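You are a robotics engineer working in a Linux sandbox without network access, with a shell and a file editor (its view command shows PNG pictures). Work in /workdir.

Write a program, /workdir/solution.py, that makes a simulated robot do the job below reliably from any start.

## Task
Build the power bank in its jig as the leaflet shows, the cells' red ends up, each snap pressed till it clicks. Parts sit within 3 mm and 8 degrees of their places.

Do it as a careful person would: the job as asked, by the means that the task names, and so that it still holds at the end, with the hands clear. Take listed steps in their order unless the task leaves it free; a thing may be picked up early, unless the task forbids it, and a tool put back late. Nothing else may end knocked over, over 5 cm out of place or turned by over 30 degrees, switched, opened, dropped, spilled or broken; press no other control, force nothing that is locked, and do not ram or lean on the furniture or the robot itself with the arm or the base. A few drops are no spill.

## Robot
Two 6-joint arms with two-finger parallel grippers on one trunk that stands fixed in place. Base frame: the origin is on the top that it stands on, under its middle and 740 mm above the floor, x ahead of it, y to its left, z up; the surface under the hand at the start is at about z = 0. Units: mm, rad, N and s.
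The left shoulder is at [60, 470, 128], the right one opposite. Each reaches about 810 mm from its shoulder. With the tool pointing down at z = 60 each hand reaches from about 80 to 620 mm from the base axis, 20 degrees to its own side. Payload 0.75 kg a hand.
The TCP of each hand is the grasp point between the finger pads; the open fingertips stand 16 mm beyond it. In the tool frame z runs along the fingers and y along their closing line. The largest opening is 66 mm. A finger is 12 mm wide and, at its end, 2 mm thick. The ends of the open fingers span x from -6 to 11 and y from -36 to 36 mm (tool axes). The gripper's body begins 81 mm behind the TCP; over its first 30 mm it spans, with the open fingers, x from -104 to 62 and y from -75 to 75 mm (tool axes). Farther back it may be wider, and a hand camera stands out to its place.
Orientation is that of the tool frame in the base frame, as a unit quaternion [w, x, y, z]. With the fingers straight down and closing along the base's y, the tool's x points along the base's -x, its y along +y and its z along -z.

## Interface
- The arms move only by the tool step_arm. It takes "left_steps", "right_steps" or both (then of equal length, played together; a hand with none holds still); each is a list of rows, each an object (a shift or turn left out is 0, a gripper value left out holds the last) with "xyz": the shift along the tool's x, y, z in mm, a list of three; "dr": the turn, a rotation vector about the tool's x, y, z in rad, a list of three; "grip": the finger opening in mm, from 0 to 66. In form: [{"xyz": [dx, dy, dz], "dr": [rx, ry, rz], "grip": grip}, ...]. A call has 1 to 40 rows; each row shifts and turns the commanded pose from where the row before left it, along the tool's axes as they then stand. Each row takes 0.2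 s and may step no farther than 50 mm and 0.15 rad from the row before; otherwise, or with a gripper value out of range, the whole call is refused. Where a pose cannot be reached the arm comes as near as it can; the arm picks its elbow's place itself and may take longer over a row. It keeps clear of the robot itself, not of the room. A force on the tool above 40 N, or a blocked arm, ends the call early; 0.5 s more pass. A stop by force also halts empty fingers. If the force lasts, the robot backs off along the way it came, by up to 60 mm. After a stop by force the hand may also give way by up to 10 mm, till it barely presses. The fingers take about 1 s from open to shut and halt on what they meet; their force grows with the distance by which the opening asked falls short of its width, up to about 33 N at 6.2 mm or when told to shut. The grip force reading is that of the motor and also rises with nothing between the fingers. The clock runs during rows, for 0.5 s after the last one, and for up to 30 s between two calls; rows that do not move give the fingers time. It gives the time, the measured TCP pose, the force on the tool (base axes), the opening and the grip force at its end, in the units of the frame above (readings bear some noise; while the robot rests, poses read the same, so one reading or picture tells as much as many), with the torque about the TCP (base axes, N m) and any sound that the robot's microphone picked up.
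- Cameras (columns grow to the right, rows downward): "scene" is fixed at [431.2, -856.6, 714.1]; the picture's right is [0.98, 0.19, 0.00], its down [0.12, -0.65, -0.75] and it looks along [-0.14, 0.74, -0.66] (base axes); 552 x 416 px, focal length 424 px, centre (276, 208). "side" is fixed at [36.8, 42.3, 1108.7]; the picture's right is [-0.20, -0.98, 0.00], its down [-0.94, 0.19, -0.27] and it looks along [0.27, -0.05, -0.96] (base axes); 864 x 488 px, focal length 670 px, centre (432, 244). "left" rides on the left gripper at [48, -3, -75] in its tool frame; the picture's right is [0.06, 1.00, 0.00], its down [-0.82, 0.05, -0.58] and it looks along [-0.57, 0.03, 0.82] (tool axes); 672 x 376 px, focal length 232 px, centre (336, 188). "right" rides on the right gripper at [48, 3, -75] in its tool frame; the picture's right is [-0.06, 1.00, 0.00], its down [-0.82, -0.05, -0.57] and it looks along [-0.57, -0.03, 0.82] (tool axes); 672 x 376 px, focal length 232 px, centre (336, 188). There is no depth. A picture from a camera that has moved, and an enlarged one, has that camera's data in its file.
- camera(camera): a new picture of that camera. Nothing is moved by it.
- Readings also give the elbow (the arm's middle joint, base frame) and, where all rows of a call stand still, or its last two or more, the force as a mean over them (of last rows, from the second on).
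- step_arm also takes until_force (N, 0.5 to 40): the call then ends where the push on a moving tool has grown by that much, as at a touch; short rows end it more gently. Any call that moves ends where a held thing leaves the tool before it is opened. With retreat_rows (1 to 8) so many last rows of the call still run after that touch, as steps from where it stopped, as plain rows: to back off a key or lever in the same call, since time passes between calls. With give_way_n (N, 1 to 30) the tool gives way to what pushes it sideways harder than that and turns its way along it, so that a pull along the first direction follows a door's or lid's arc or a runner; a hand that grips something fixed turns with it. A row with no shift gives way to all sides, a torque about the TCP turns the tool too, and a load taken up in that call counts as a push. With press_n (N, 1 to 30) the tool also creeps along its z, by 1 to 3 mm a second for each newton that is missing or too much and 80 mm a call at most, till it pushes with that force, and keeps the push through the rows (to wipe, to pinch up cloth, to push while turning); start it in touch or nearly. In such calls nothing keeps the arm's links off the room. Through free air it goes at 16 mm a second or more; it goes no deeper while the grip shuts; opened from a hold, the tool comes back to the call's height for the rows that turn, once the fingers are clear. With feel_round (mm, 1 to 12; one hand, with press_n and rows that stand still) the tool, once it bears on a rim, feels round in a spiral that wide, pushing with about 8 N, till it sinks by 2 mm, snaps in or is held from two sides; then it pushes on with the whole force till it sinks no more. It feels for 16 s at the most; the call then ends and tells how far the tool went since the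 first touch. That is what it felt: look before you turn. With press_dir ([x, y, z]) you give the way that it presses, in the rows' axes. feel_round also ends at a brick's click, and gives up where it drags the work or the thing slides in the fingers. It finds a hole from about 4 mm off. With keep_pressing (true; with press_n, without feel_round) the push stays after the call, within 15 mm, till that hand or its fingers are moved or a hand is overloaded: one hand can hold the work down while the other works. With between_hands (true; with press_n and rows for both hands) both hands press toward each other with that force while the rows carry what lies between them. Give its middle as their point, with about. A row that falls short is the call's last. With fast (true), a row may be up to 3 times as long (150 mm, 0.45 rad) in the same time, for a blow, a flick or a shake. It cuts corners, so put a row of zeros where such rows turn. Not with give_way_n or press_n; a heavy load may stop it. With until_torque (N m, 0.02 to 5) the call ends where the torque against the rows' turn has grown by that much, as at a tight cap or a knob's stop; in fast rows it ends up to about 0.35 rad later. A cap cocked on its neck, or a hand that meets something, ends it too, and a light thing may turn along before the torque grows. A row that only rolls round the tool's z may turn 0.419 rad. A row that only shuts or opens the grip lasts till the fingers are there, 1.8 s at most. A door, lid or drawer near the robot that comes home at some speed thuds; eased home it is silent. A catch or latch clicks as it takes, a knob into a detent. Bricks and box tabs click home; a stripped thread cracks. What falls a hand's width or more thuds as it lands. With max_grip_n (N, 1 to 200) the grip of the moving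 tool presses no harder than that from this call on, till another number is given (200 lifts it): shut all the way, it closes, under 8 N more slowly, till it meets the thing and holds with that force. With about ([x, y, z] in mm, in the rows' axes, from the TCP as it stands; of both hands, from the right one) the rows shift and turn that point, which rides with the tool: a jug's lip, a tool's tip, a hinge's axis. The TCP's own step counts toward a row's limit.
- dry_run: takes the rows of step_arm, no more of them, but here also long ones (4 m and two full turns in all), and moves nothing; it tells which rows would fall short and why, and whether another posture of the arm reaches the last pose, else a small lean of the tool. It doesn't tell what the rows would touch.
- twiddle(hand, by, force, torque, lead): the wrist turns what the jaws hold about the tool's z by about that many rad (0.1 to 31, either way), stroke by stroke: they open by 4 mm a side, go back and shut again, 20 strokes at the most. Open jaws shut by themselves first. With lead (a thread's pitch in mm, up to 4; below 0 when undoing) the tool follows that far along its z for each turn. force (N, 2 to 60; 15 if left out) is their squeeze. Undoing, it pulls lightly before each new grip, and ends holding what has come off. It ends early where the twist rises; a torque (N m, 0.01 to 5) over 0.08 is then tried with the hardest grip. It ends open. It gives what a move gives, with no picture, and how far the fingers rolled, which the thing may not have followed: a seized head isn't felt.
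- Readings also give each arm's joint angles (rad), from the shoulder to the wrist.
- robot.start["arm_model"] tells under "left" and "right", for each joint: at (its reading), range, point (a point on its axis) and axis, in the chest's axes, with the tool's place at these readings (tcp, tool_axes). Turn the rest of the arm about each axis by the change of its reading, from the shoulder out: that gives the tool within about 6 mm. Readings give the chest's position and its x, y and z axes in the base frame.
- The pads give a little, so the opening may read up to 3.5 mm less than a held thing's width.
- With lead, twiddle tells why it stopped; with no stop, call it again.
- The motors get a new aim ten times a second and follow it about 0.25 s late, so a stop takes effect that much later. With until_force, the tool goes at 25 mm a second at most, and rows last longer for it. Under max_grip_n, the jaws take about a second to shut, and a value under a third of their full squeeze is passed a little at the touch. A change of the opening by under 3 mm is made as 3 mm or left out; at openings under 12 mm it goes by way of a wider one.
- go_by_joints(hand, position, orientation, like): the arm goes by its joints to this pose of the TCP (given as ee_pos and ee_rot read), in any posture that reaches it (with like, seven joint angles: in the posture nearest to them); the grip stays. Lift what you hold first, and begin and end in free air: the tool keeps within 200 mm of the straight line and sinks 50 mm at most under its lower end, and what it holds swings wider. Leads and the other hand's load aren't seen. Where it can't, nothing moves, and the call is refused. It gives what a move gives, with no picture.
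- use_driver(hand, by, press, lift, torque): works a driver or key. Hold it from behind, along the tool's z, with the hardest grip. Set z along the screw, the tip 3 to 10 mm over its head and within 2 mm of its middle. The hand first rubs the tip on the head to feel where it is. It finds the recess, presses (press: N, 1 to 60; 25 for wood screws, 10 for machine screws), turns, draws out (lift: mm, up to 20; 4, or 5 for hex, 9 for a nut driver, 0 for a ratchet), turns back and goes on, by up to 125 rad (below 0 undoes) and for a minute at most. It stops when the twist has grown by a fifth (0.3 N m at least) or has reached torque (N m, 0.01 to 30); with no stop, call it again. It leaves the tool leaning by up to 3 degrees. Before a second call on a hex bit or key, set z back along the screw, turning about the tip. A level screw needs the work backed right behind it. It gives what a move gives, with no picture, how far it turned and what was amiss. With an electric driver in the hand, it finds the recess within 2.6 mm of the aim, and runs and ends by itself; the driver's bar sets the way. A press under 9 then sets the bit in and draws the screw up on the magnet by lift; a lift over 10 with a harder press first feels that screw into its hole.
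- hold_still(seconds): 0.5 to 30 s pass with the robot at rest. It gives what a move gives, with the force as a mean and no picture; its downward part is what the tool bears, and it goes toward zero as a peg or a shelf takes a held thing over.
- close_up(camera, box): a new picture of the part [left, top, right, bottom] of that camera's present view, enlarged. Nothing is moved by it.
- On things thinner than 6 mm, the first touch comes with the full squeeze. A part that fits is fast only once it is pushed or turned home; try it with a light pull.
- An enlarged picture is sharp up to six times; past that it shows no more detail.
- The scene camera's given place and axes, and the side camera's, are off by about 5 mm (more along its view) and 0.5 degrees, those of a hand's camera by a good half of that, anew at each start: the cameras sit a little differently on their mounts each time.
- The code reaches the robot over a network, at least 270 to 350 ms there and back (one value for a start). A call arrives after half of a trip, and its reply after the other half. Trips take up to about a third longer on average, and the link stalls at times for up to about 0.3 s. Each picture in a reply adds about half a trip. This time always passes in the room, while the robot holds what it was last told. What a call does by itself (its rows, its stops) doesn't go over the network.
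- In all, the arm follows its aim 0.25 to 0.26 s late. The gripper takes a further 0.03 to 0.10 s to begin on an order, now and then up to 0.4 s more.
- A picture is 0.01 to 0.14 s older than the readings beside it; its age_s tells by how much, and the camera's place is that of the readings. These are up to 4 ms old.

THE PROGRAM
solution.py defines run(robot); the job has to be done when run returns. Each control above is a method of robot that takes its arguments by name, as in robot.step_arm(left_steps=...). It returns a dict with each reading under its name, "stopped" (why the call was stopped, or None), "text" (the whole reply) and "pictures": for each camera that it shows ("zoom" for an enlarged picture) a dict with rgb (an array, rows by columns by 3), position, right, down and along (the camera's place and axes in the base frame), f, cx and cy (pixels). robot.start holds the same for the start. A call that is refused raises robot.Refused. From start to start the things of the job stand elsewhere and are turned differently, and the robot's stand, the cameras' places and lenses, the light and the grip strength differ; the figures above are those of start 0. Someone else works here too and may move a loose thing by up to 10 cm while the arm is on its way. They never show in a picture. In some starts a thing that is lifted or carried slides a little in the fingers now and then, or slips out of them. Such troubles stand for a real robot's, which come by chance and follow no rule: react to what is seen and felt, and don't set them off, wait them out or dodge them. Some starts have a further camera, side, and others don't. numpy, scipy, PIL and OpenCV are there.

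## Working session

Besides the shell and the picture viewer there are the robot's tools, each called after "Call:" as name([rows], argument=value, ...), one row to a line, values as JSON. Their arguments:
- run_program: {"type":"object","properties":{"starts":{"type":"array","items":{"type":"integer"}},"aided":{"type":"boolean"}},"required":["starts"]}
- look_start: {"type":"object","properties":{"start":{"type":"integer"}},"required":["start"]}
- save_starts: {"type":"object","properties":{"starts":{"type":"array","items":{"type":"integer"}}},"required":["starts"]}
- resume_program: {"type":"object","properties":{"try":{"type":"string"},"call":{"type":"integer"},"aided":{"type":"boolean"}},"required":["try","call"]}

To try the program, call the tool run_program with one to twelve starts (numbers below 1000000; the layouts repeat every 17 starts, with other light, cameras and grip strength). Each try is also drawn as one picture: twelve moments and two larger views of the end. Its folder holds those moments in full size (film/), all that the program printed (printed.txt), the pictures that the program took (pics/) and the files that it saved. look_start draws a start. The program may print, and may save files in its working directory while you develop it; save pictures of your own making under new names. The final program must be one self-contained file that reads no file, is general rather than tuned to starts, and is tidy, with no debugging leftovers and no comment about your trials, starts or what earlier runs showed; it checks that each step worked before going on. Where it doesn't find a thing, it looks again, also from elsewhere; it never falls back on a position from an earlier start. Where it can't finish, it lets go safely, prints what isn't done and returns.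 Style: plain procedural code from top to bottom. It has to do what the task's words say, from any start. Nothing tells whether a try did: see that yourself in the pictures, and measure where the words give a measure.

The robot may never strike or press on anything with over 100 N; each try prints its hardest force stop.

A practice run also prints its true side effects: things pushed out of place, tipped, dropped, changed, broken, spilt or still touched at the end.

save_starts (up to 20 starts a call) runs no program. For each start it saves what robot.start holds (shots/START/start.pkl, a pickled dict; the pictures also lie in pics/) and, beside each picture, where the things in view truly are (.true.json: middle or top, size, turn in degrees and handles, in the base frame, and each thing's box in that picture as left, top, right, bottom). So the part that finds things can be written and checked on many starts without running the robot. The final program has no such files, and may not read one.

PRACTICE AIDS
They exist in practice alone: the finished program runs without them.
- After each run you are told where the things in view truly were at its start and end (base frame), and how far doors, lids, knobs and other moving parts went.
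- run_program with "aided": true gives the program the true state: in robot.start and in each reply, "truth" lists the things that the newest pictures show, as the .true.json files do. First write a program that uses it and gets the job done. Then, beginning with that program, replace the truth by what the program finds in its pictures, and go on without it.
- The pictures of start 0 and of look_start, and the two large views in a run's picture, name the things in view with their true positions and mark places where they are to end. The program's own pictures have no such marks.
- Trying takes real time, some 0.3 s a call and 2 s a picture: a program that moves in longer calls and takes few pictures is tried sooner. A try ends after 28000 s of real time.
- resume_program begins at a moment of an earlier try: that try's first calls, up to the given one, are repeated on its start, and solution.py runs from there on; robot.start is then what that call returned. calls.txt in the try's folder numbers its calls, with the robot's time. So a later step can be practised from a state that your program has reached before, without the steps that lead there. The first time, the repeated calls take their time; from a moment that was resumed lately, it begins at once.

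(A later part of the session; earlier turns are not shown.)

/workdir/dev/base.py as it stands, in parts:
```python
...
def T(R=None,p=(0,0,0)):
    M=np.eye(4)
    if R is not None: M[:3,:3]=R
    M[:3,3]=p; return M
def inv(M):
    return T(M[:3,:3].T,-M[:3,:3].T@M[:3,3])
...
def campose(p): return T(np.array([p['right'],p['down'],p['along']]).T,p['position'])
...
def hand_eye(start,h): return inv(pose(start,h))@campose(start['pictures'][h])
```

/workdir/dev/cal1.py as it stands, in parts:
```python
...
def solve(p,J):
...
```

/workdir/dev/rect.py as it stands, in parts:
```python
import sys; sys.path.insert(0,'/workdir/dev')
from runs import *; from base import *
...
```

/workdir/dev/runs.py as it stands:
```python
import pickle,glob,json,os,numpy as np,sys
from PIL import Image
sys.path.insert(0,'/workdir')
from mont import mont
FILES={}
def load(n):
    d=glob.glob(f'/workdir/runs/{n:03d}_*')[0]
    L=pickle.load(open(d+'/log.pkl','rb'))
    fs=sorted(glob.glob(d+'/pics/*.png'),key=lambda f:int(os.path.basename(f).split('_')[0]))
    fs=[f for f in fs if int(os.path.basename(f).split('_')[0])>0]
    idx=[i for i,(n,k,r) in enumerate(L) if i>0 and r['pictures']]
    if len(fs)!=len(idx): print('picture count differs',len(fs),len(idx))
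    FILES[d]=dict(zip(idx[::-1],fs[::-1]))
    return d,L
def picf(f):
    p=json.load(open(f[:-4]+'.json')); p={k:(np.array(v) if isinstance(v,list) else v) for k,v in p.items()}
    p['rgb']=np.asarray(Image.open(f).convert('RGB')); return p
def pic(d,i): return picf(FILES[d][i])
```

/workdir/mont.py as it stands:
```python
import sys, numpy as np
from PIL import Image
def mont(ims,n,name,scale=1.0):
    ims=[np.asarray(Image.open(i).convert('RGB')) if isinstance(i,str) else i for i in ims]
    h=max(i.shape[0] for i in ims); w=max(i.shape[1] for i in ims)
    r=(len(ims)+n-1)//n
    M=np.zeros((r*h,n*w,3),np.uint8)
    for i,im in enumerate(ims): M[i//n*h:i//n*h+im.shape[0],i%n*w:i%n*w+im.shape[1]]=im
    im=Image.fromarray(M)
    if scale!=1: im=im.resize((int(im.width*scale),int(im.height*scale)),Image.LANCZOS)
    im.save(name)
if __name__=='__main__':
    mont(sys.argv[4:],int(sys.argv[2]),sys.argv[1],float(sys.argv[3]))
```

View /workdir/view/a.png

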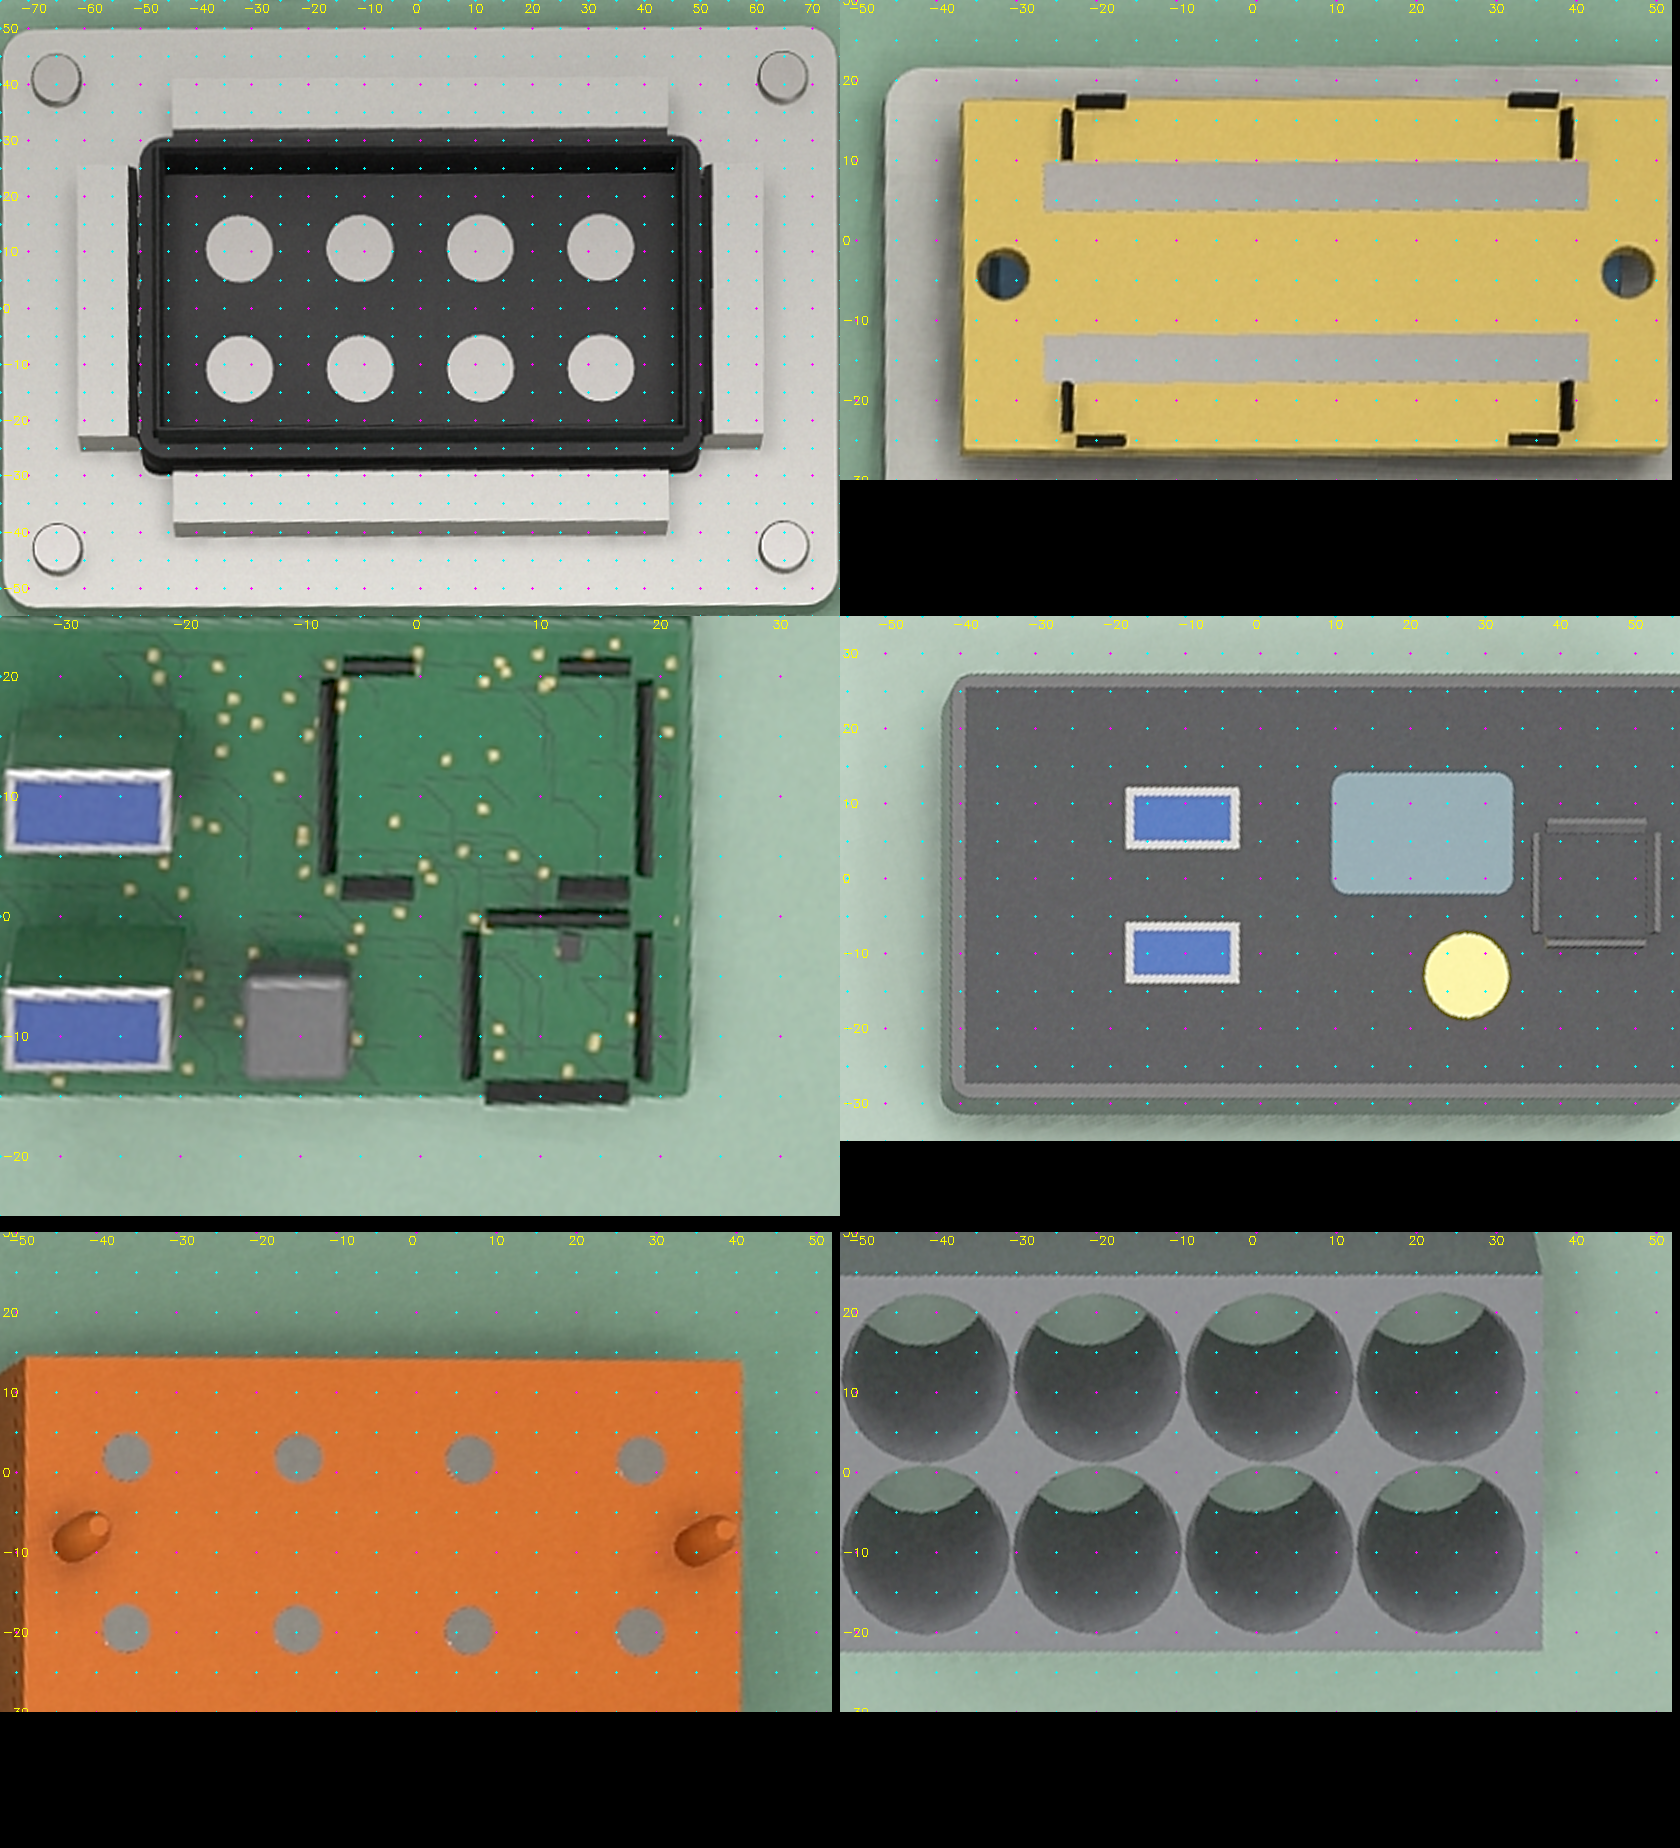

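```bash
cd /workdir; mkdir -p src; cat > src/10_geometry.py <<'E'
import math
from types import SimpleNamespace as Record

import cv2
import numpy as np
from scipy.optimize import least_squares
from scipy.spatial import ConvexHull
from scipy.spatial.transform import Rotation

cv2.setNumThreads(1)

# ---------------------------------------------------------------- poses (4 x 4, mm and rad)

DEG = math.pi / 180
X, Y, Z = np.eye(3)
DOWN = np.diag([-1.0, 1.0, -1.0])
norm = np.linalg.norm


def turn(vector):
    return cv2.Rodrigues(np.asarray(vector, float))[0]


def turn_vector(rotation):
    return Rotation.from_matrix(rotation).as_rotvec()


def frame(position=(0, 0, 0), rotation=None):
    pose = np.eye(4)
    pose[:3, 3] = position
    if rotation is not None:
        pose[:3, :3] = rotation
    return pose


def flat(x, y, z, yaw=0.0):
    return frame((x, y, z), turn(Z * yaw))


def inverse(pose):
    return frame(-pose[:3, :3].T @ pose[:3, 3], pose[:3, :3].T)


def apply(pose, points):
    return np.asarray(points, float) @ pose[:3, :3].T + pose[:3, 3]


def nudge(pose, change):
    """The pose shifted and turned about its own origin, along the outer axes."""
    return frame(pose[:3, 3] + change[:3], turn(change[3:]) @ pose[:3, :3])


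def difference(pose, reference):
    """The change that nudges the reference into the pose."""
    return np.r_[pose[:3, 3] - reference[:3, 3], turn_vector(pose[:3, :3] @ reference[:3, :3].T)]


def raised(pose, height):
    return frame(pose[:3, 3] + Z * height, pose[:3, :3])


def yaw_of(pose):
    return math.atan2(pose[1, 0], pose[0, 0])


def tilt_of(pose):
    return math.acos(np.clip(pose[2, 2], -1, 1))


def unit(vectors):
    return vectors / (norm(vectors, axis=-1, keepdims=True) + 1e-9)


def spread(shift, height, lean, yaw):
    """Standard deviations of a pose, given in mm and degrees."""
    return np.array([shift, shift, height, lean * DEG, lean * DEG, yaw * DEG])


# ---------------------------------------------------------------- shapes made of convex solids

def solid(points, colour, spacing=2.0):
    """A convex solid with its planes and with sample points along its edges."""
    points = np.asarray(points, float)
    hull = ConvexHull(points)
    planes, plane_of = np.unique(np.round(hull.equations, 6), axis=0, return_inverse=True)
    printed = np.ptp(points[:, 2]) < 0.2
    samples = []
    for corners, neighbours, own in zip(hull.simplices, hull.neighbors, plane_of):
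        for k, other in enumerate(plane_of[neighbours]):
            a, b = points[np.delete(corners, k)]
            sides = planes[[own, other], :3]
            if own >= other or (printed and sides[:, 2].max() < 0.9):
                continue
            count = max(1, round(norm(b - a) / spacing))
            for i in range(count):
                samples.append(np.r_[a + (b - a) * (i + 0.5) / count, (b - a) / count, sides.ravel()])
    middle = (points.max(0) + points.min(0)) / 2
    return Record(points=points, planes=planes, colour=np.array(colour, float), samples=np.array(samples),
                  middle=middle, radius=norm(points - middle, axis=1).max())


def prism(outline, bottom, top, colour):
    return solid([(x, y, z) for x, y in outline for z in (bottom, top)], colour)


def block(x, y, length, width, bottom, top, colour, corner=0.0):
    angles = np.linspace(0, math.pi / 2, 5) if corner else [0.0]
    outline = [(x + sx * (length / 2 - corner + corner * math.cos(a)), y + sy * (width / 2 - corner + corner * math.sin(a)))
               for sx in (-1, 1) for sy in (-1, 1) for a in angles]
    return prism(outline, bottom, top, colour)


def disc(x, y, diameter, bottom, top, colour):
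    count = 32 if diameter > 10 else 16
    radius = diameter / 2 / math.sqrt(math.cos(math.pi / count))
    angles = np.arange(count) * 2 * math.pi / count
    return prism(np.c_[x + radius * np.cos(angles), y + radius * np.sin(angles)], bottom, top, colour)


def shape(*solids):
    points = np.vstack([s.points for s in solids])
    low, high = points.min(0), points.max(0)
    return Record(solids=solids, samples=np.vstack([s.samples for s in solids]), low=low, high=high,
                  middle=(low + high) / 2, radius=norm(high - low) / 2)


def thing(model, pose):
    return Record(shape=model, pose=pose)


def middle_of(item):
    return apply(item.pose, item.shape.middle)


def cast(origin, rays, things):
    """Distance, colour and owner of what each unit ray meets first; the table lies behind everything."""
    distance = np.full(len(rays), 1e4)
    colour = np.tile(np.array(TABLE, float), (len(rays), 1))
    owner = np.full(len(rays), -1)
    for number, item in enumerate(things):
        start = apply(inverse(item.pose), origin)
        local = rays @ item.pose[:3, :3]
        to_middle = item.shape.middle - start
        if (to_middle @ to_middle - (local @ to_middle) ** 2).min() > item.shape.radius ** 2:
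            continue
        for part in item.shape.solids:
            to_middle = part.middle - start
            near = np.flatnonzero(to_middle @ to_middle - (local @ to_middle) ** 2 < part.radius ** 2)
            if not len(near):
                continue
            slope = local[near] @ part.planes[:, :3].T + 1e-12
            reach = -(part.planes[:, :3] @ start + part.planes[:, 3]) / slope
            entries = np.where(slope < 0, reach, -1e9)
            enter, leave = entries.max(1), np.where(slope > 0, reach, 1e9).min(1)
            hit = (enter < leave) & (enter > 0) & (enter < distance[near])
            upward = part.planes[entries[hit].argmax(1), :3] @ item.pose[2, :3]
            distance[near[hit]], owner[near[hit]] = enter[hit], number
            colour[near[hit]] = part.colour * (0.62 + 0.38 * np.clip(upward, -0.3, 1))[:, None]
    return distance, colour, owner

E
cat > src/20_shapes.py <<'E'

# ---------------------------------------------------------------- the things of the job
# Each origin lies in the middle of the underside; x runs to the right of the leaflet's view from above.

TABLE, STEEL, WHITE, BLACK = (120, 155, 125), (175, 175, 172), (215, 212, 200), (28, 28, 28)
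GREEN, RED, YELLOW, ORANGE = (45, 140, 65), (190, 45, 40), (220, 200, 75), (195, 100, 45)
PORT, TEAL, PAD, NAVY = (45, 60, 165), (85, 115, 125), (55, 100, 140), (20, 70, 135)
SOCKETS = [(21.5 * (i - 1.5), 21.5 * (j - 0.5)) for j in range(2) for i in range(4)]
CORNERS = [(sx, sy) for sx in (-1, 1) for sy in (-1, 1)]
SIDES = (-1, 1)

JIG = shape(block(0, 0, 150, 103, 0, 5, STEEL, 6),
            *[disc(65 * sx, 41.5 * sy, 9, 5, 6.5, STEEL) for sx, sy in CORNERS],
            *[block(0, 35 * s, 88, 9, 5, 12, STEEL) for s in SIDES],
            *[block(56.5 * s, 0, 9, 48, 5, 12, STEEL) for s in SIDES],
            block(0, 0, 100, 57, 5, 8, (50, 50, 50), 3),
            *[block(0, 26.5 * s, 98, 4, 8, 15, BLACK) for s in SIDES],
            *[block(48 * s, 0, 4, 55, 8, 15, BLACK) for s in SIDES],
            *[disc(x, y, 12, 8, 8.1, STEEL) for x, y in SOCKETS])
LOWER = shape(block(0, 0, 90, 47, 0, 26, (72, 72, 76)), *[disc(x, y, 21, 26, 26.05, BLACK) for x, y in SOCKETS])
CELL = shape(disc(0, 0, 18.3, 0, 64.5, GREEN), disc(0, 0, 18.4, 57, 60, (150, 55, 30)),
             disc(0, 0, 14.5, 64.5, 64.6, WHITE), disc(0, 0, 7, 64.6, 65, (150, 150, 148)))
UPPER = shape(block(0, 0, 90, 47, 0, 15, ORANGE), *[disc(x, y, 6, 15, 15.05, STEEL) for x, y in SOCKETS],
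              *[disc(39 * s, 0, 5.5, 15, 21, ORANGE) for s in SIDES])
PLATE = shape(block(0, 0, 88, 44, 0, 2, YELLOW), *[block(0, 10.75 * s, 68, 6, 2, 2.05, (150, 148, 145)) for s in SIDES],
              *[disc(39 * s, 0, 6.6, 2, 2.05, (90, 85, 75)) for s in SIDES],
              *[block(31.2 * sx, 17 * sy, 1.3, 6, 2, 5, BLACK) for sx, sy in CORNERS],
              *[block(27 * sx, 21.2 * sy, 6, 1.3, 2, 5, BLACK) for sx, sy in CORNERS])
CIRCUIT = shape(block(0, 0, 60, 40, 0, 2, (28, 85, 48)),
                *[block(-20, 9 * s, 14, 7, 2, 14.8, (50, 85, 60)) for s in SIDES],
                *[block(-20, 9 * s, 14, 7, 14.8, 14.85, STEEL) for s in SIDES],
                *[block(-20, 9 * s, 12, 5, 14.85, 14.9, PORT) for s in SIDES],
                block(-2.5, -12, 8.5, 8.5, 2, 6, (72, 72, 72)),
                *[block(13 + 13.2 * s, 7, 1.3, 16, 2, 5, BLACK) for s in SIDES],
                *[block(13 + 9 * sx, 7 + 9.2 * sy, 6, 1.3, 2, 5, BLACK) for sx, sy in CORNERS],
                *[block(19 + 7.2 * s, -12, 1.3, 12, 2, 5, BLACK) for s in SIDES],
                *[block(19, -12 + 7.2 * s, 12, 1.3, 2, 5, BLACK) for s in SIDES])
DISPLAY = shape(block(0, 0, 24, 16, 0, 11, WHITE, 1), block(0, 0, 22, 14, 11, 11.05, BLACK),
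                block(7.5, -2, 3, 4, 11.05, 11.1, TEAL))
EMITTER = shape(disc(0, 0, 12, 0, 11, STEEL), disc(0, 0, 9.4, 11, 11.05, YELLOW))
KNOB = shape(disc(0, 0, 13, 0, 7, RED))
SLEEVE = shape(*[block(0, 27.75 * s, 100, 1.5, 0, 84, NAVY) for s in SIDES],
               *[block(49.25 * s, 0, 1.5, 57, 0, 84, NAVY) for s in SIDES])
CAP = shape(block(0, 0, 94, 51, 0, 7, BLACK), block(0, 0, 100, 57, 7, 12, (42, 42, 42), 3),
            *[block(-20, 9 * s, 15, 8, 12, 12.05, STEEL) for s in SIDES],
            *[block(-20, 9 * s, 13, 6, 12.05, 12.1, PORT) for s in SIDES],
            block(12, 7, 24, 16, 12, 12.05, TEAL, 2), disc(18, -12, 11, 12, 12.05, YELLOW))
E
cat > src/30_vision.py <<'E'

# ---------------------------------------------------------------- fitting shapes to the edges in pictures

def make_view(picture, pose):
    return Record(rgb=picture["rgb"].astype(np.float32), pose=pose, f=picture["f"],
                  centre=np.array([picture["cx"], picture["cy"]]), slopes={})


def project(view, points):
    local = apply(inverse(view.pose), points)
    return local[..., :2] / np.maximum(local[..., 2:], 1.0) * view.f + view.centre


def rays_of(view, pixels):
    return unit(np.c_[(pixels - view.centre) / view.f, np.ones(len(pixels))]) @ view.pose[:3, :3].T


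def at_height(view, pixels, z):
    rays = rays_of(view, np.atleast_2d(pixels))
    return view.pose[:3, 3] + rays * ((z - view.pose[2, 3]) / np.minimum(rays[:, 2:], -0.05))


def in_picture(view, pixels, margin=3):
    return ((pixels > margin) & (pixels < np.array(view.rgb.shape[1::-1]) - margin)).all(-1)


def pixel_size(view, item):
    return max(apply(inverse(view.pose), middle_of(item))[2], 30.0) / view.f


def read(image, pixels):
    grid = (pixels - 0.5).astype(np.float32)
    return cv2.remap(image, grid[..., 0], grid[..., 1], cv2.INTER_LINEAR, borderMode=cv2.BORDER_CONSTANT)


def slopes(view, blur):
    """Colour steps along columns and rows, relative to the brightness there."""
    blur = 0.8 * 1.5 ** max(0, round(math.log(blur / 0.8, 1.5)))
    if blur not in view.slopes:
        smooth = cv2.GaussianBlur(view.rgb, (0, 0), blur)
        level = cv2.GaussianBlur(view.rgb.mean(2), (0, 0), 2 * blur + 2)[..., None] + 25
        gain = 2.5 * math.hypot(blur, 0.9) / 8 / level
        view.slopes[blur] = [cv2.Sobel(smooth, -1, dx, 1 - dx) * gain for dx in (1, 0)]
    return view.slopes[blur]


def expected_edges(view, item, others, most=700):
    """The edge samples of a thing that should show in a picture, with the colour step across each."""
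    samples = item.shape.samples
    eye = view.pose[:3, 3]
    to_eye = apply(inverse(item.pose), eye) - samples[:, :3]
    first, second = (samples[:, 6:9] * to_eye).sum(1) > 0, (samples[:, 9:] * to_eye).sum(1) > 0
    sharp = (samples[:, 6:9] * samples[:, 9:]).sum(1) < 0.75
    samples = samples[(first != second) | (first & second & sharp)]
    samples = samples[in_picture(view, project(view, apply(item.pose, samples[:, :3])))]
    samples = samples[np.linspace(0, len(samples) - 1, min(most, len(samples))).astype(int)]
    if len(samples) < 8:
        return None
    points = apply(item.pose, samples[:, :3])
    pixels = project(view, points)
    along = project(view, points + samples[:, 3:6] @ item.pose[:3, :3].T) - pixels
    across = unit(along[:, ::-1] * [1, -1])
    depth = norm(points - eye, axis=1)
    sides = np.vstack([pixels + 1.3 * across, pixels - 1.3 * across])
    distance, colour, owner = cast(eye, rays_of(view, sides), [item] + list(others))
    distance, colour, owner = distance.reshape(2, -1), colour.reshape(2, -1, 3), owner.reshape(2, -1)
    step = (colour[0] - colour[1]) / (colour.mean((0, 2))[:, None] + 25)
    shows = (distance.min(0) > depth * (1 - 5 / view.f) - 0.5) & (norm(step, axis=1) > 0.25) & (owner == 0).any(0)
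    if shows.sum() < 8:
        return None
    return Record(points=samples[shows, :3], across=across[shows], hue=unit(step[shows]),
                  weight=np.minimum(norm(along[shows], axis=1) / 4, 1) * np.minimum(norm(step[shows], axis=1), 1))


def edge_strength(view, edges, pixels, blur):
    """How well the picture shows each edge (rows) at the given pixels (columns), from 0 to 1."""
    by_column, by_row = (read(image, pixels) for image in slopes(view, blur))
    step = by_column * edges.across[:, None, :1] + by_row * edges.across[:, None, 1:]
    fitting = np.einsum("nkc,nc->nk", step, edges.hue.astype(np.float32))
    fitting = np.maximum(1.6 * fitting - 0.6 * norm(step, axis=2), 0)
    return fitting / (fitting + 0.25)


def coarse_search(view, item, others, reach, yaws, step):
    """Slides and turns a thing over the table; gives the best score and pose."""
    ticks = np.arange(-math.ceil(reach / step), math.ceil(reach / step) + 1) * step
    shifts = np.array([(x, y, 0) for x in ticks for y in ticks if math.hypot(x, y) <= reach + step / 2])
    best = (0.0, item.pose)
    for yaw in yaws:
        pose = nudge(item.pose, np.r_[0, 0, 0, 0, 0, yaw])
        edges = expected_edges(view, thing(item.shape, pose), others, most=260)
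        if edges is None:
            continue
        pixels = project(view, apply(pose, edges.points)[:, None] + shifts)
        strength = edge_strength(view, edges, pixels, 0.7 * step / pixel_size(view, item))
        scores = edges.weight @ strength / (edges.weight.sum() + 3)
        if scores.max() > best[0]:
            best = (scores.max(), nudge(pose, np.r_[shifts[scores.argmax()], 0, 0, 0]))
    return best


def match_edges(view, edges, pose, reach):
    """For each edge sample: how far across it the picture's edge lies (pixels), and how clear that is."""
    offsets = np.linspace(-reach, reach, 2 * min(math.ceil(reach), 12) + 1)
    pixels = project(view, apply(pose, edges.points))
    strength = edge_strength(view, edges, pixels[:, None] + edges.across[:, None] * offsets[:, None], reach / 8)
    peaks = np.zeros_like(strength)
    inner = strength[:, 1:-1]
    peaks[:, 1:-1] = inner * (inner >= strength[:, :-2]) * (inner > strength[:, 2:])
    best = np.clip((peaks * (1 - 0.5 * (offsets / reach) ** 2)).argmax(1), 1, len(offsets) - 2)
    rows = np.arange(len(best))
    before, at, after = (strength[rows, best + k] for k in (-1, 0, 1))
    between = np.clip((after - before) / (2 * (2 * at - before - after) + 1e-6), -0.5, 0.5)
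    return offsets[best] + between * (offsets[1] - offsets[0]), peaks[rows, best]


def edge_jacobian(view, edges, pose):
    points = apply(pose, edges.points)
    local = apply(inverse(view.pose), points)
    pull = np.c_[edges.across, -(edges.across * local[:, :2]).sum(1) / local[:, 2]] * view.f / local[:, 2:]
    pull = pull @ view.pose[:3, :3].T
    return np.c_[pull, np.cross(points - pose[:3, 3], pull)]


def fit(views, item, others, prior, reach=3.0, mean=None):
    """Refines the pose of a thing; gives the pose, the share of its edges that agree, and the covariance.

    prior holds standard deviations (or a covariance) about mean; reach is how far off the edges may be, in mm.
    """
    pose = item.pose
    mean = pose if mean is None else mean
    stiffness = np.diag(1 / prior ** 2) if prior.ndim == 1 else np.linalg.inv(prior)
    normal, agree, total = stiffness, 0.0, 0.0
    for stage, share in enumerate((1, 0.8, 0.55, 0.35, 0.2, 0, 0)):
        if stage in (0, 3, 5):
            expected = [expected_edges(view, thing(item.shape, pose), others) for view in views]
        found = []
        for view, edges in zip(views, expected):
            if edges is not None:
                size = pixel_size(view, item)
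                span = max(share * reach / size, 0.6 / size, 2.5)
                offset, clear = match_edges(view, edges, pose, span)
                found.append((edge_jacobian(view, edges, pose), offset, clear, edges.weight, np.full(len(clear), span)))
        if not found:
            return Record(pose=item.pose, quality=0.0, support=0.0, covariance=np.linalg.inv(stiffness))
        jacobian, offset, clear, weight, span = (np.concatenate(column) for column in zip(*found))
        change, away = np.zeros(6), difference(pose, mean)
        for width in (0.6, 0.4, 0.3, 0.25):
            miss = (offset - jacobian @ change) / (width * span)
            trust = weight * clear * (clear > 0.12) / (1 + miss ** 2) ** 2 / (0.35 * span) ** 2
            normal = jacobian.T @ (jacobian * trust[:, None]) + stiffness
            change = np.linalg.solve(normal, jacobian.T @ (trust * offset) - stiffness @ away)
        pose = nudge(pose, change)
        agree = weight @ ((clear > 0.2) & (abs(offset - jacobian @ change) < 0.6 * span))
        total = weight.sum()
    return Record(pose=pose, quality=agree / (total + 1), support=agree, covariance=np.linalg.inv(normal))

E
cat > dev/vis.py <<'E'
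import sys,glob; sys.path.insert(0,'/workdir/dev')
from runs import *
import base
for _f in sorted(glob.glob('/workdir/src/*.py')): exec(compile(open(_f).read(),_f,'exec'))
np.set_printoptions(precision=2,suppress=True,linewidth=200)
def V(p,pose=None): return make_view(p,base.campose(p) if pose is None else pose)
def draw(view,items,others=(),gamma=.7,scale=1):
    im=(255*(view.rgb/255)**gamma).astype(np.uint8)
    if scale!=1: im=cv2.resize(im,None,fx=scale,fy=scale,interpolation=cv2.INTER_CUBIC)
    for it in items:
        e=expected_edges(view,it,[o for o in list(items)+list(others) if o is not it],most=1500)
        if e is None: continue
        sp=max(2.5,.6/pixel_size(view,it))
        off,cl=match_edges(view,e,it.pose,sp)
        for u,o,c in zip(project(view,apply(it.pose,e.points)),off,cl):
            cv2.circle(im,(int((u[0]*scale-.5)*8),int((u[1]*scale-.5)*8)),6,(0,255,255) if c>.2 and abs(o)<.6*sp else (255,0,255),-1,8,3)
    return im
def geom(model,obs,iters=4,reach=1.5,fixed=()):
    """obs: list of (view,pose,others). Fits each solid's bounding box."""
    S=list(model.solids); n=len(S); poses=[o[1] for o in obs]
    box0=np.array([np.r_[s.points.min(0),s.points.max(0)] for s in S]); box=box0.copy()
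    for it in range(iters):
        cur=[]
        for s,b0,b in zip(S,box0,box):
            lo,hi=b[:3],np.maximum(b[3:],b[:3]+.04)
            if b0[5]-b0[2]<.2: lo=lo.copy(); lo[2]=hi[2]-(b0[5]-b0[2])
            cur.append(solid(lo+(s.points-b0[:3])/(b0[3:]-b0[:3])*(hi-lo),s.colour,1.0))
        m=shape(*cur); sid=np.concatenate([[i]*len(s.samples) for i,s in enumerate(cur)])
        from scipy.spatial import cKDTree
        tree=cKDTree(m.samples[:,:3]); N=6*n+6*len(obs); H=np.zeros((N,N)); g=np.zeros(N)
        for k,(v,_,oth) in enumerate(obs):
            e=expected_edges(v,thing(m,poses[k]),oth,most=4000)
            if e is None: continue
            sp=max(2.5,reach*(1-.7*it/max(iters-1,1))/pixel_size(v,thing(m,poses[k])))
            off,cl=match_edges(v,e,poses[k],sp); Jp=edge_jacobian(v,e,poses[k]); i=sid[tree.query(e.points)[1]]
            pull=Jp[:,:3]@poses[k][:3,:3]; fr=np.clip((e.points-box[i,:3])/np.maximum(box[i,3:]-box[i,:3],1e-3),0,1)
            fr[(box0[i,5]-box0[i,2])<.2,2]=1
            J=np.zeros((len(i),N)); r=np.arange(len(i))
            for a in range(3): J[r,6*i+a]=pull[:,a]*(1-fr[:,a]); J[r,6*i+3+a]=pull[:,a]*fr[:,a]
            J[:,6*n+6*k:6*n+6*k+6]=Jp; w=e.weight*cl*(cl>.15)/(1+(off/(.6*sp))**2)
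            H+=J.T@(J*w[:,None]); g+=J.T@(w*off)
        pr=np.full((n,6),.3)
        for f in fixed: pr[f]=1e5
        H[np.arange(6*n),np.arange(6*n)]+=pr.ravel(); g[:6*n]-=pr.ravel()*(box-box0).ravel(); H+=1e-3*np.eye(N)
        dx=np.linalg.solve(H,g); box+=dx[:6*n].reshape(n,6); poses=[nudge(p,dx[6*n+6*k:6*n+6*k+6]) for k,p in enumerate(poses)]
    sd=np.sqrt(np.diag(np.linalg.inv(H)))[:6*n].reshape(n,6)
    for i,(b,s) in enumerate(zip(box,sd)): print(i,'c %.2f %.2f size %.2f %.2f z %.2f %.2f'%((b[0]+b[3])/2,(b[1]+b[4])/2,b[3]-b[0],b[4]-b[1],b[2],b[5]),' sd',np.round(s,1))
    return m,poses
E
cat > dev/t1.py <<'E'
exec(open('/workdir/dev/vis.py').read())
import time
d,L=load(6); J0,data=pickle.load(open('dev/cal6.pkl','rb')); J=raised(J0,-8)
obs=[(V(pic(d,i),Ct),J,[]) for h,i,Ct,C,P,q in data]
t=time.time(); r=fit([obs[0][0]],thing(JIG,J),[],spread(5,5,3,3)); print(time.time()-t,r.quality,difference(r.pose,J))
n=len(JIG.solids)
m,poses=geom(JIG,obs,6,2.0,fixed=list(range(n-8,n)))
mont([draw(obs[k][0],[thing(m,poses[k])],scale=1.25) for k in (0,2,8,12)],2,'view/a.png')
E
python3 dev/t1.py
```

```text
0.03223896026611328 0.7553972947059767 [-0.58 -0.53  0.56 -0.    0.01  0.  ]
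0 c 0.03 -0.05 size 149.60 103.65 z -2.08 3.79  sd [0.1 0.  0.1 0.  0.1 0.1]
1 c -64.86 -42.05 size 8.51 8.86 z 4.23 6.78  sd [0.3 0.2 0.4 0.2 0.2 0.4]
2 c -64.90 42.08 size 8.71 9.08 z 3.92 5.94  sd [0.3 0.4 0.5 0.2 0.8 0.5]
3 c 64.99 -41.97 size 8.60 8.64 z 3.86 6.72  sd [0.1 0.1 0.3 0.1 0.3 0.3]
4 c 65.03 42.17 size 8.66 9.30 z 3.94 6.39  sd [0.1 0.2 0.3 0.1 0.5 0.3]
5 c 0.01 -34.75 size 88.13 9.25 z 4.16 12.43  sd [0.1 0.  0.1 0.  0.  0.1]
6 c 0.13 34.64 size 87.91 9.11 z 4.51 12.77  sd [0.4 0.1 0.5 0.1 0.3 0.1]
7 c -56.24 -0.39 size 9.18 47.28 z 4.16 12.60  sd [0.1 0.1 0.2 0.1 1.2 0.2]
8 c 56.23 0.00 size 9.27 47.93 z 4.13 12.39  sd [0.1 0.1 0.1 0.  0.3 0.1]
9 c -0.04 0.19 size 99.57 57.00 z 5.00 3.89  sd [0.2 0.1 1.8 0.2 0.3 0.3]
10 c 0.33 -26.12 size 96.81 4.47 z 4.86 13.92  sd [0.1 0.  0.2 0.1 0.  0.1]
11 c -0.99 28.66 size 96.20 2.64 z 7.17 12.95  sd [0.1 0.1 0.3 0.1 0.1 0.1]
12 c -48.83 -0.20 size 4.23 51.12 z 6.62 14.32  sd [0.1 0.2 0.2 0.1 0.2 0.1]
13 c 48.40 -1.40 size 3.62 52.35 z 5.39 16.44  sd [0.  0.1 0.2 0.  0.1 0.1]
14 c -32.25 -10.75 size 12.03 12.03 z 8.00 8.10  sd [0. 0. 0. 0. 0. 0.]
15 c -10.75 -10.75 size 12.03 12.03 z 8.00 8.10  sd [0. 0. 0. 0. 0. 0.]
16 c 10.75 -10.75 size 12.03 12.03 z 8.00 8.10  sd [0. 0. 0. 0. 0. 0.]
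17 c 32.25 -10.75 size 12.03 12.03 z 8.00 8.10  sd [0. 0. 0. 0. 0. 0.]
18 c -32.25 10.75 size 12.03 12.03 z 8.00 8.10  sd [0. 0. 0. 0. 0. 0.]
19 c -10.75 10.75 size 12.03 12.03 z 8.00 8.10  sd [0. 0. 0. 0. 0. 0.]
20 c 10.75 10.75 size 12.03 12.03 z 8.00 8.10  sd [0. 0. 0. 0. 0. 0.]
21 c 32.25 10.75 size 12.03 12.03 z 8.00 8.10  sd [0. 0. 0. 0. 0. 0.]
```

View /workdir/view/a.png

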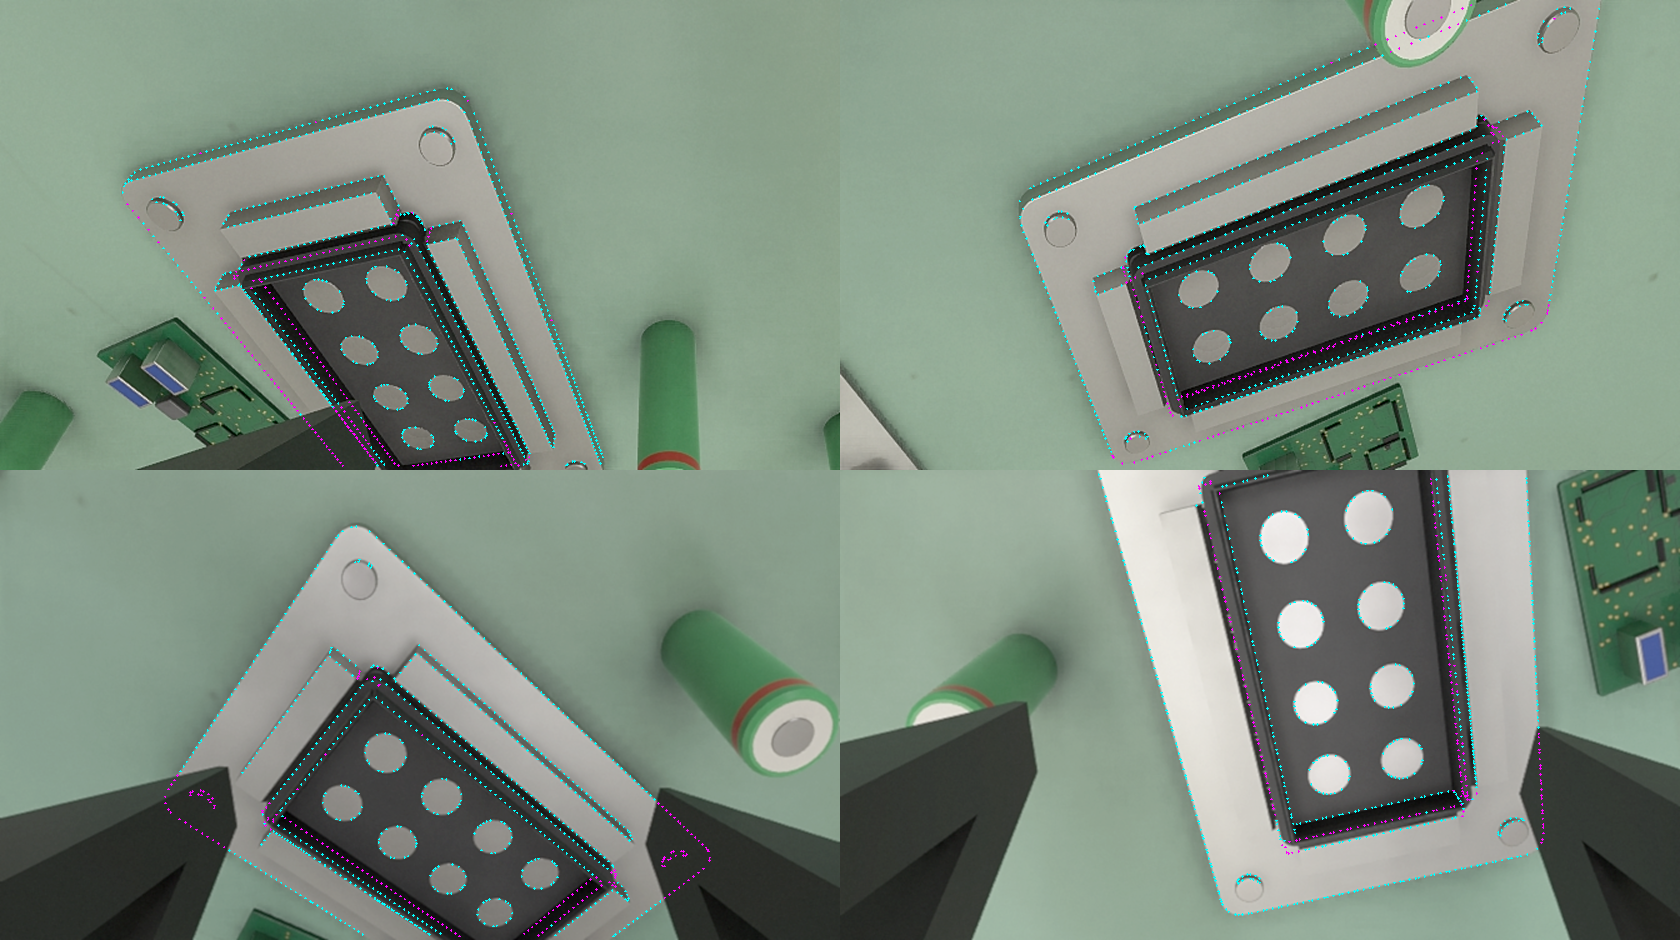

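```bash
cd /workdir; python3 -c "
exec(open('dev/vis.py').read())
fs=sorted(glob.glob('runs/004_start4/pics/1*.png')); print(fs)
o=[]
for f in (fs[0],fs[2]):
    im=picf(f)['rgb']; im=(255*np.clip(im/255*2.2,0,1)**.7).astype(np.uint8)[120:,:400]; im=cv2.resize(im,None,fx=2.2,fy=2.2,interpolation=cv2.INTER_CUBIC)
    for x in range(0,400,20):
        for y in range(120,376,20):
            cv2.circle(im,(int(x*2.2),int((y-120)*2.2)),1,(255,0,0),-1)
            if x%40==0 and y==140: cv2.putText(im,str(x),(int(x*2.2)-10,12),0,.4,(255,0,0),1)
            if x==0: cv2.putText(im,str(y),(0,int((y-120)*2.2)+4),0,.4,(255,0,0),1)
    o.append(im)
mont(o,2,'view/a.png')
"
```

```text
['runs/004_start4/pics/179_right.png', 'runs/004_start4/pics/180_zoom.png', 'runs/004_start4/pics/182_right.png', 'runs/004_start4/pics/183_zoom.png', 'runs/004_start4/pics/185_right.png']
```

View /workdir/view/a.png

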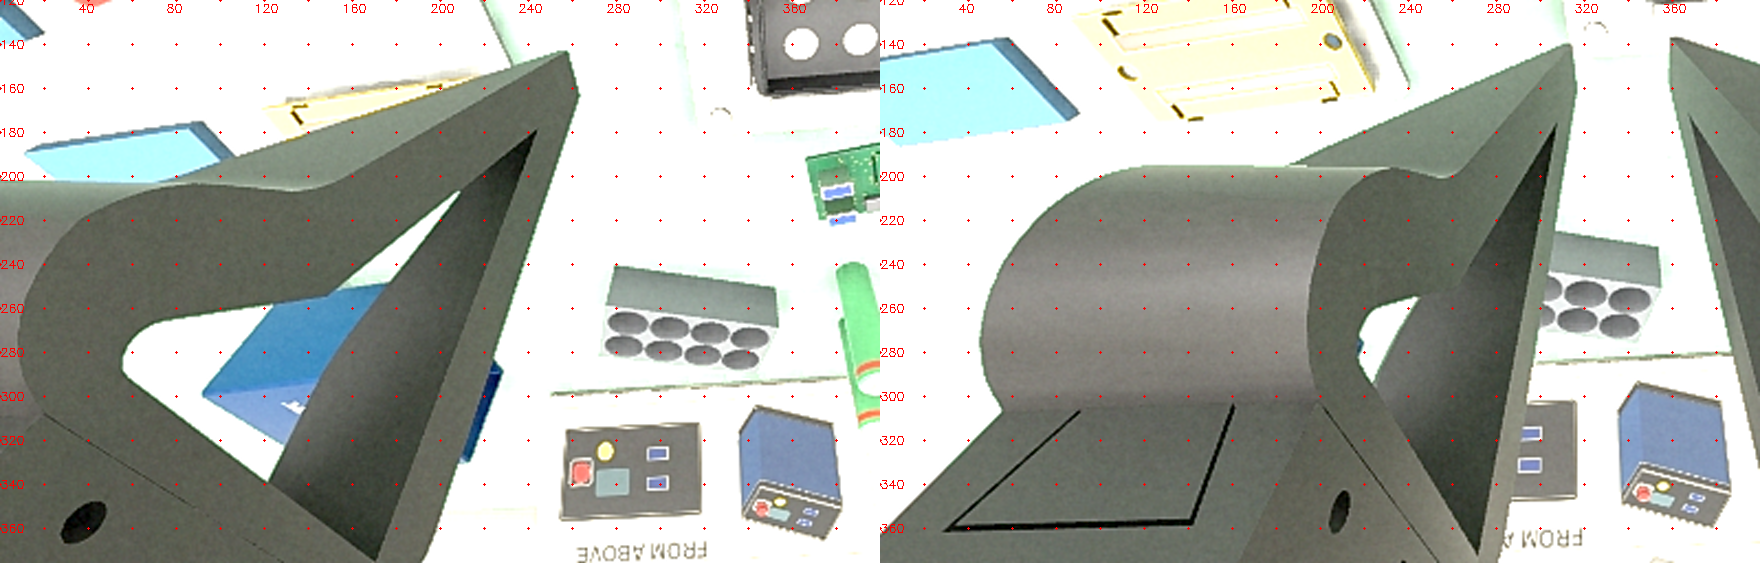

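```bash
cd /workdir; python3 -c "
exec(open('dev/vis.py').read())
st=pickle.load(open('shots/4/start.pkl','rb'))
for s in (0,4,9):
  s_=pickle.load(open(f'shots/{s}/start.pkl','rb'))
  for h in ('left','right'):
    HE=base.hand_eye(s_,h); print(h,HE[:3,3],turn_vector(HE[:3,:3])/DEG)
HE=base.hand_eye(st,'right'); v=V(st['pictures']['right'],HE)
def tri(a,b):
    r=rays_of(v,np.array([a,b],float)); o=HE[:3,3]
    A=[];B=[]
    for d,off in zip(r,(33,9)):
        M=np.eye(3)-np.outer(d,d); A.append(M); B.append(M@(o+[0,off,0]))
    x,res=np.linalg.lstsq(np.vstack(A),np.concatenate(B),rcond=None)[:2]; return x,np.sqrt(res)
for n,a,b in [('A',(255,143),(311,140)),('B',(258.5,143.5),(314.5,140)),('C',(263,163),(317,160)),('D',(243.5,179),(307,176)),('E',(170,374),(272,372)),('F',(20,306),(201,303)),('I',(138,206),(257,200)),('top',(100,204),(233,196)),('front',(8,275),(194,268))]:
    print(n,*tri(a,b))
def line(a1,a2,b1,b2):
    r=rays_of(v,np.array([a1,a2,b1,b2],float)); d=unit(np.cross(np.cross(r[0],r[1]),np.cross(r[2],r[3]))); print(d/d[2])
line((255,143),(80,202),(311,140),(187,195)); line((263,163),(194,376),(317,160),(281,376)); line((258.5,143.5),(150,204),(314.5,140),(262,198))
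"
```

```text
left [ 48.15  -2.04 -75.64] [-28.01 -26.55  83.59]
right [ 48.1    4.2  -74.95] [-26.75 -28.65  90.16]
left [ 48.15  -2.99 -75.62] [-28.11 -26.53  83.53]
right [ 48.35   3.14 -75.36] [-26.81 -28.55  90.21]
left [ 48.2   -2.99 -75.73] [-28.06 -26.45  83.57]
right [ 48.9    2.99 -75.15] [-26.86 -28.54  90.11]
A [ 9.43 -0.86 16.41] [0.04]
B [ 9.27  0.62 16.32] [0.11]
C [ 0.58  0.85 14.81] [0.05]
D [ 3.25 -1.44 -2.26] [0.06]
E [-15.57  -6.39 -56.19] [0.02]
F [ 21.09  -6.41 -59.81] [0.23]
I [ 21.39  -4.96 -39.74] [0.05]
top [ 25.11  -7.18 -43.37] [0.2]
front [ 25.13  -6.68 -57.81] [0.01]
[-0.18  0.48  1.  ]
[0.41 0.12 1.  ]
[-0.2  0.1  1. ]
```

```bash
cd /workdir; cat >> src/20_shapes.py <<'E'

# One finger, in the tool's axes with the jaws shut; the other is its mirror image.
WEDGE = [(9.3, 0, 16.3), (9.4, 1.5, 16.3), (0.6, 0, 14.8), (0.6, 1.5, 14.8),
         (24.5, 7.6, -60), (23, 38, -60), (-25, 8, -60), (-22, 38, -60)]
KNUCKLE = [(17 + 9.5 * math.cos(a), y, -51 + 9.5 * math.sin(a)) for a in np.arange(12) * math.pi / 6 for y in (7, 33)]
SLIDE = [(x, y, z) for x in (-25, 22) for y in (7.5, 36) for z in (-60, -80)]
FINGERS = {side: shape(*[solid(np.array(points) * [1, side, 1], (30, 35, 30)) for points in (WEDGE, KNUCKLE, SLIDE)])
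           for side in SIDES}


def fingers(tool, opening):
    return [thing(FINGERS[side], tool @ frame(Y * side * opening / 2)) for side in SIDES]
E
python3 -c "
exec(open('dev/vis.py').read())
st=pickle.load(open('shots/4/start.pkl','rb'))
HE=base.hand_eye(st,'right'); HE[1,3]-=.7
fs=sorted(glob.glob('runs/004_start4/pics/1*.png'))
mont([draw(V(picf(fs[k]),HE),fingers(np.eye(4),o),gamma=.45,scale=1.25) for k,o in ((0,66),(1,66),(2,18),(4,0))],2,'view/a.png')
"
```

```text
(no output)
```

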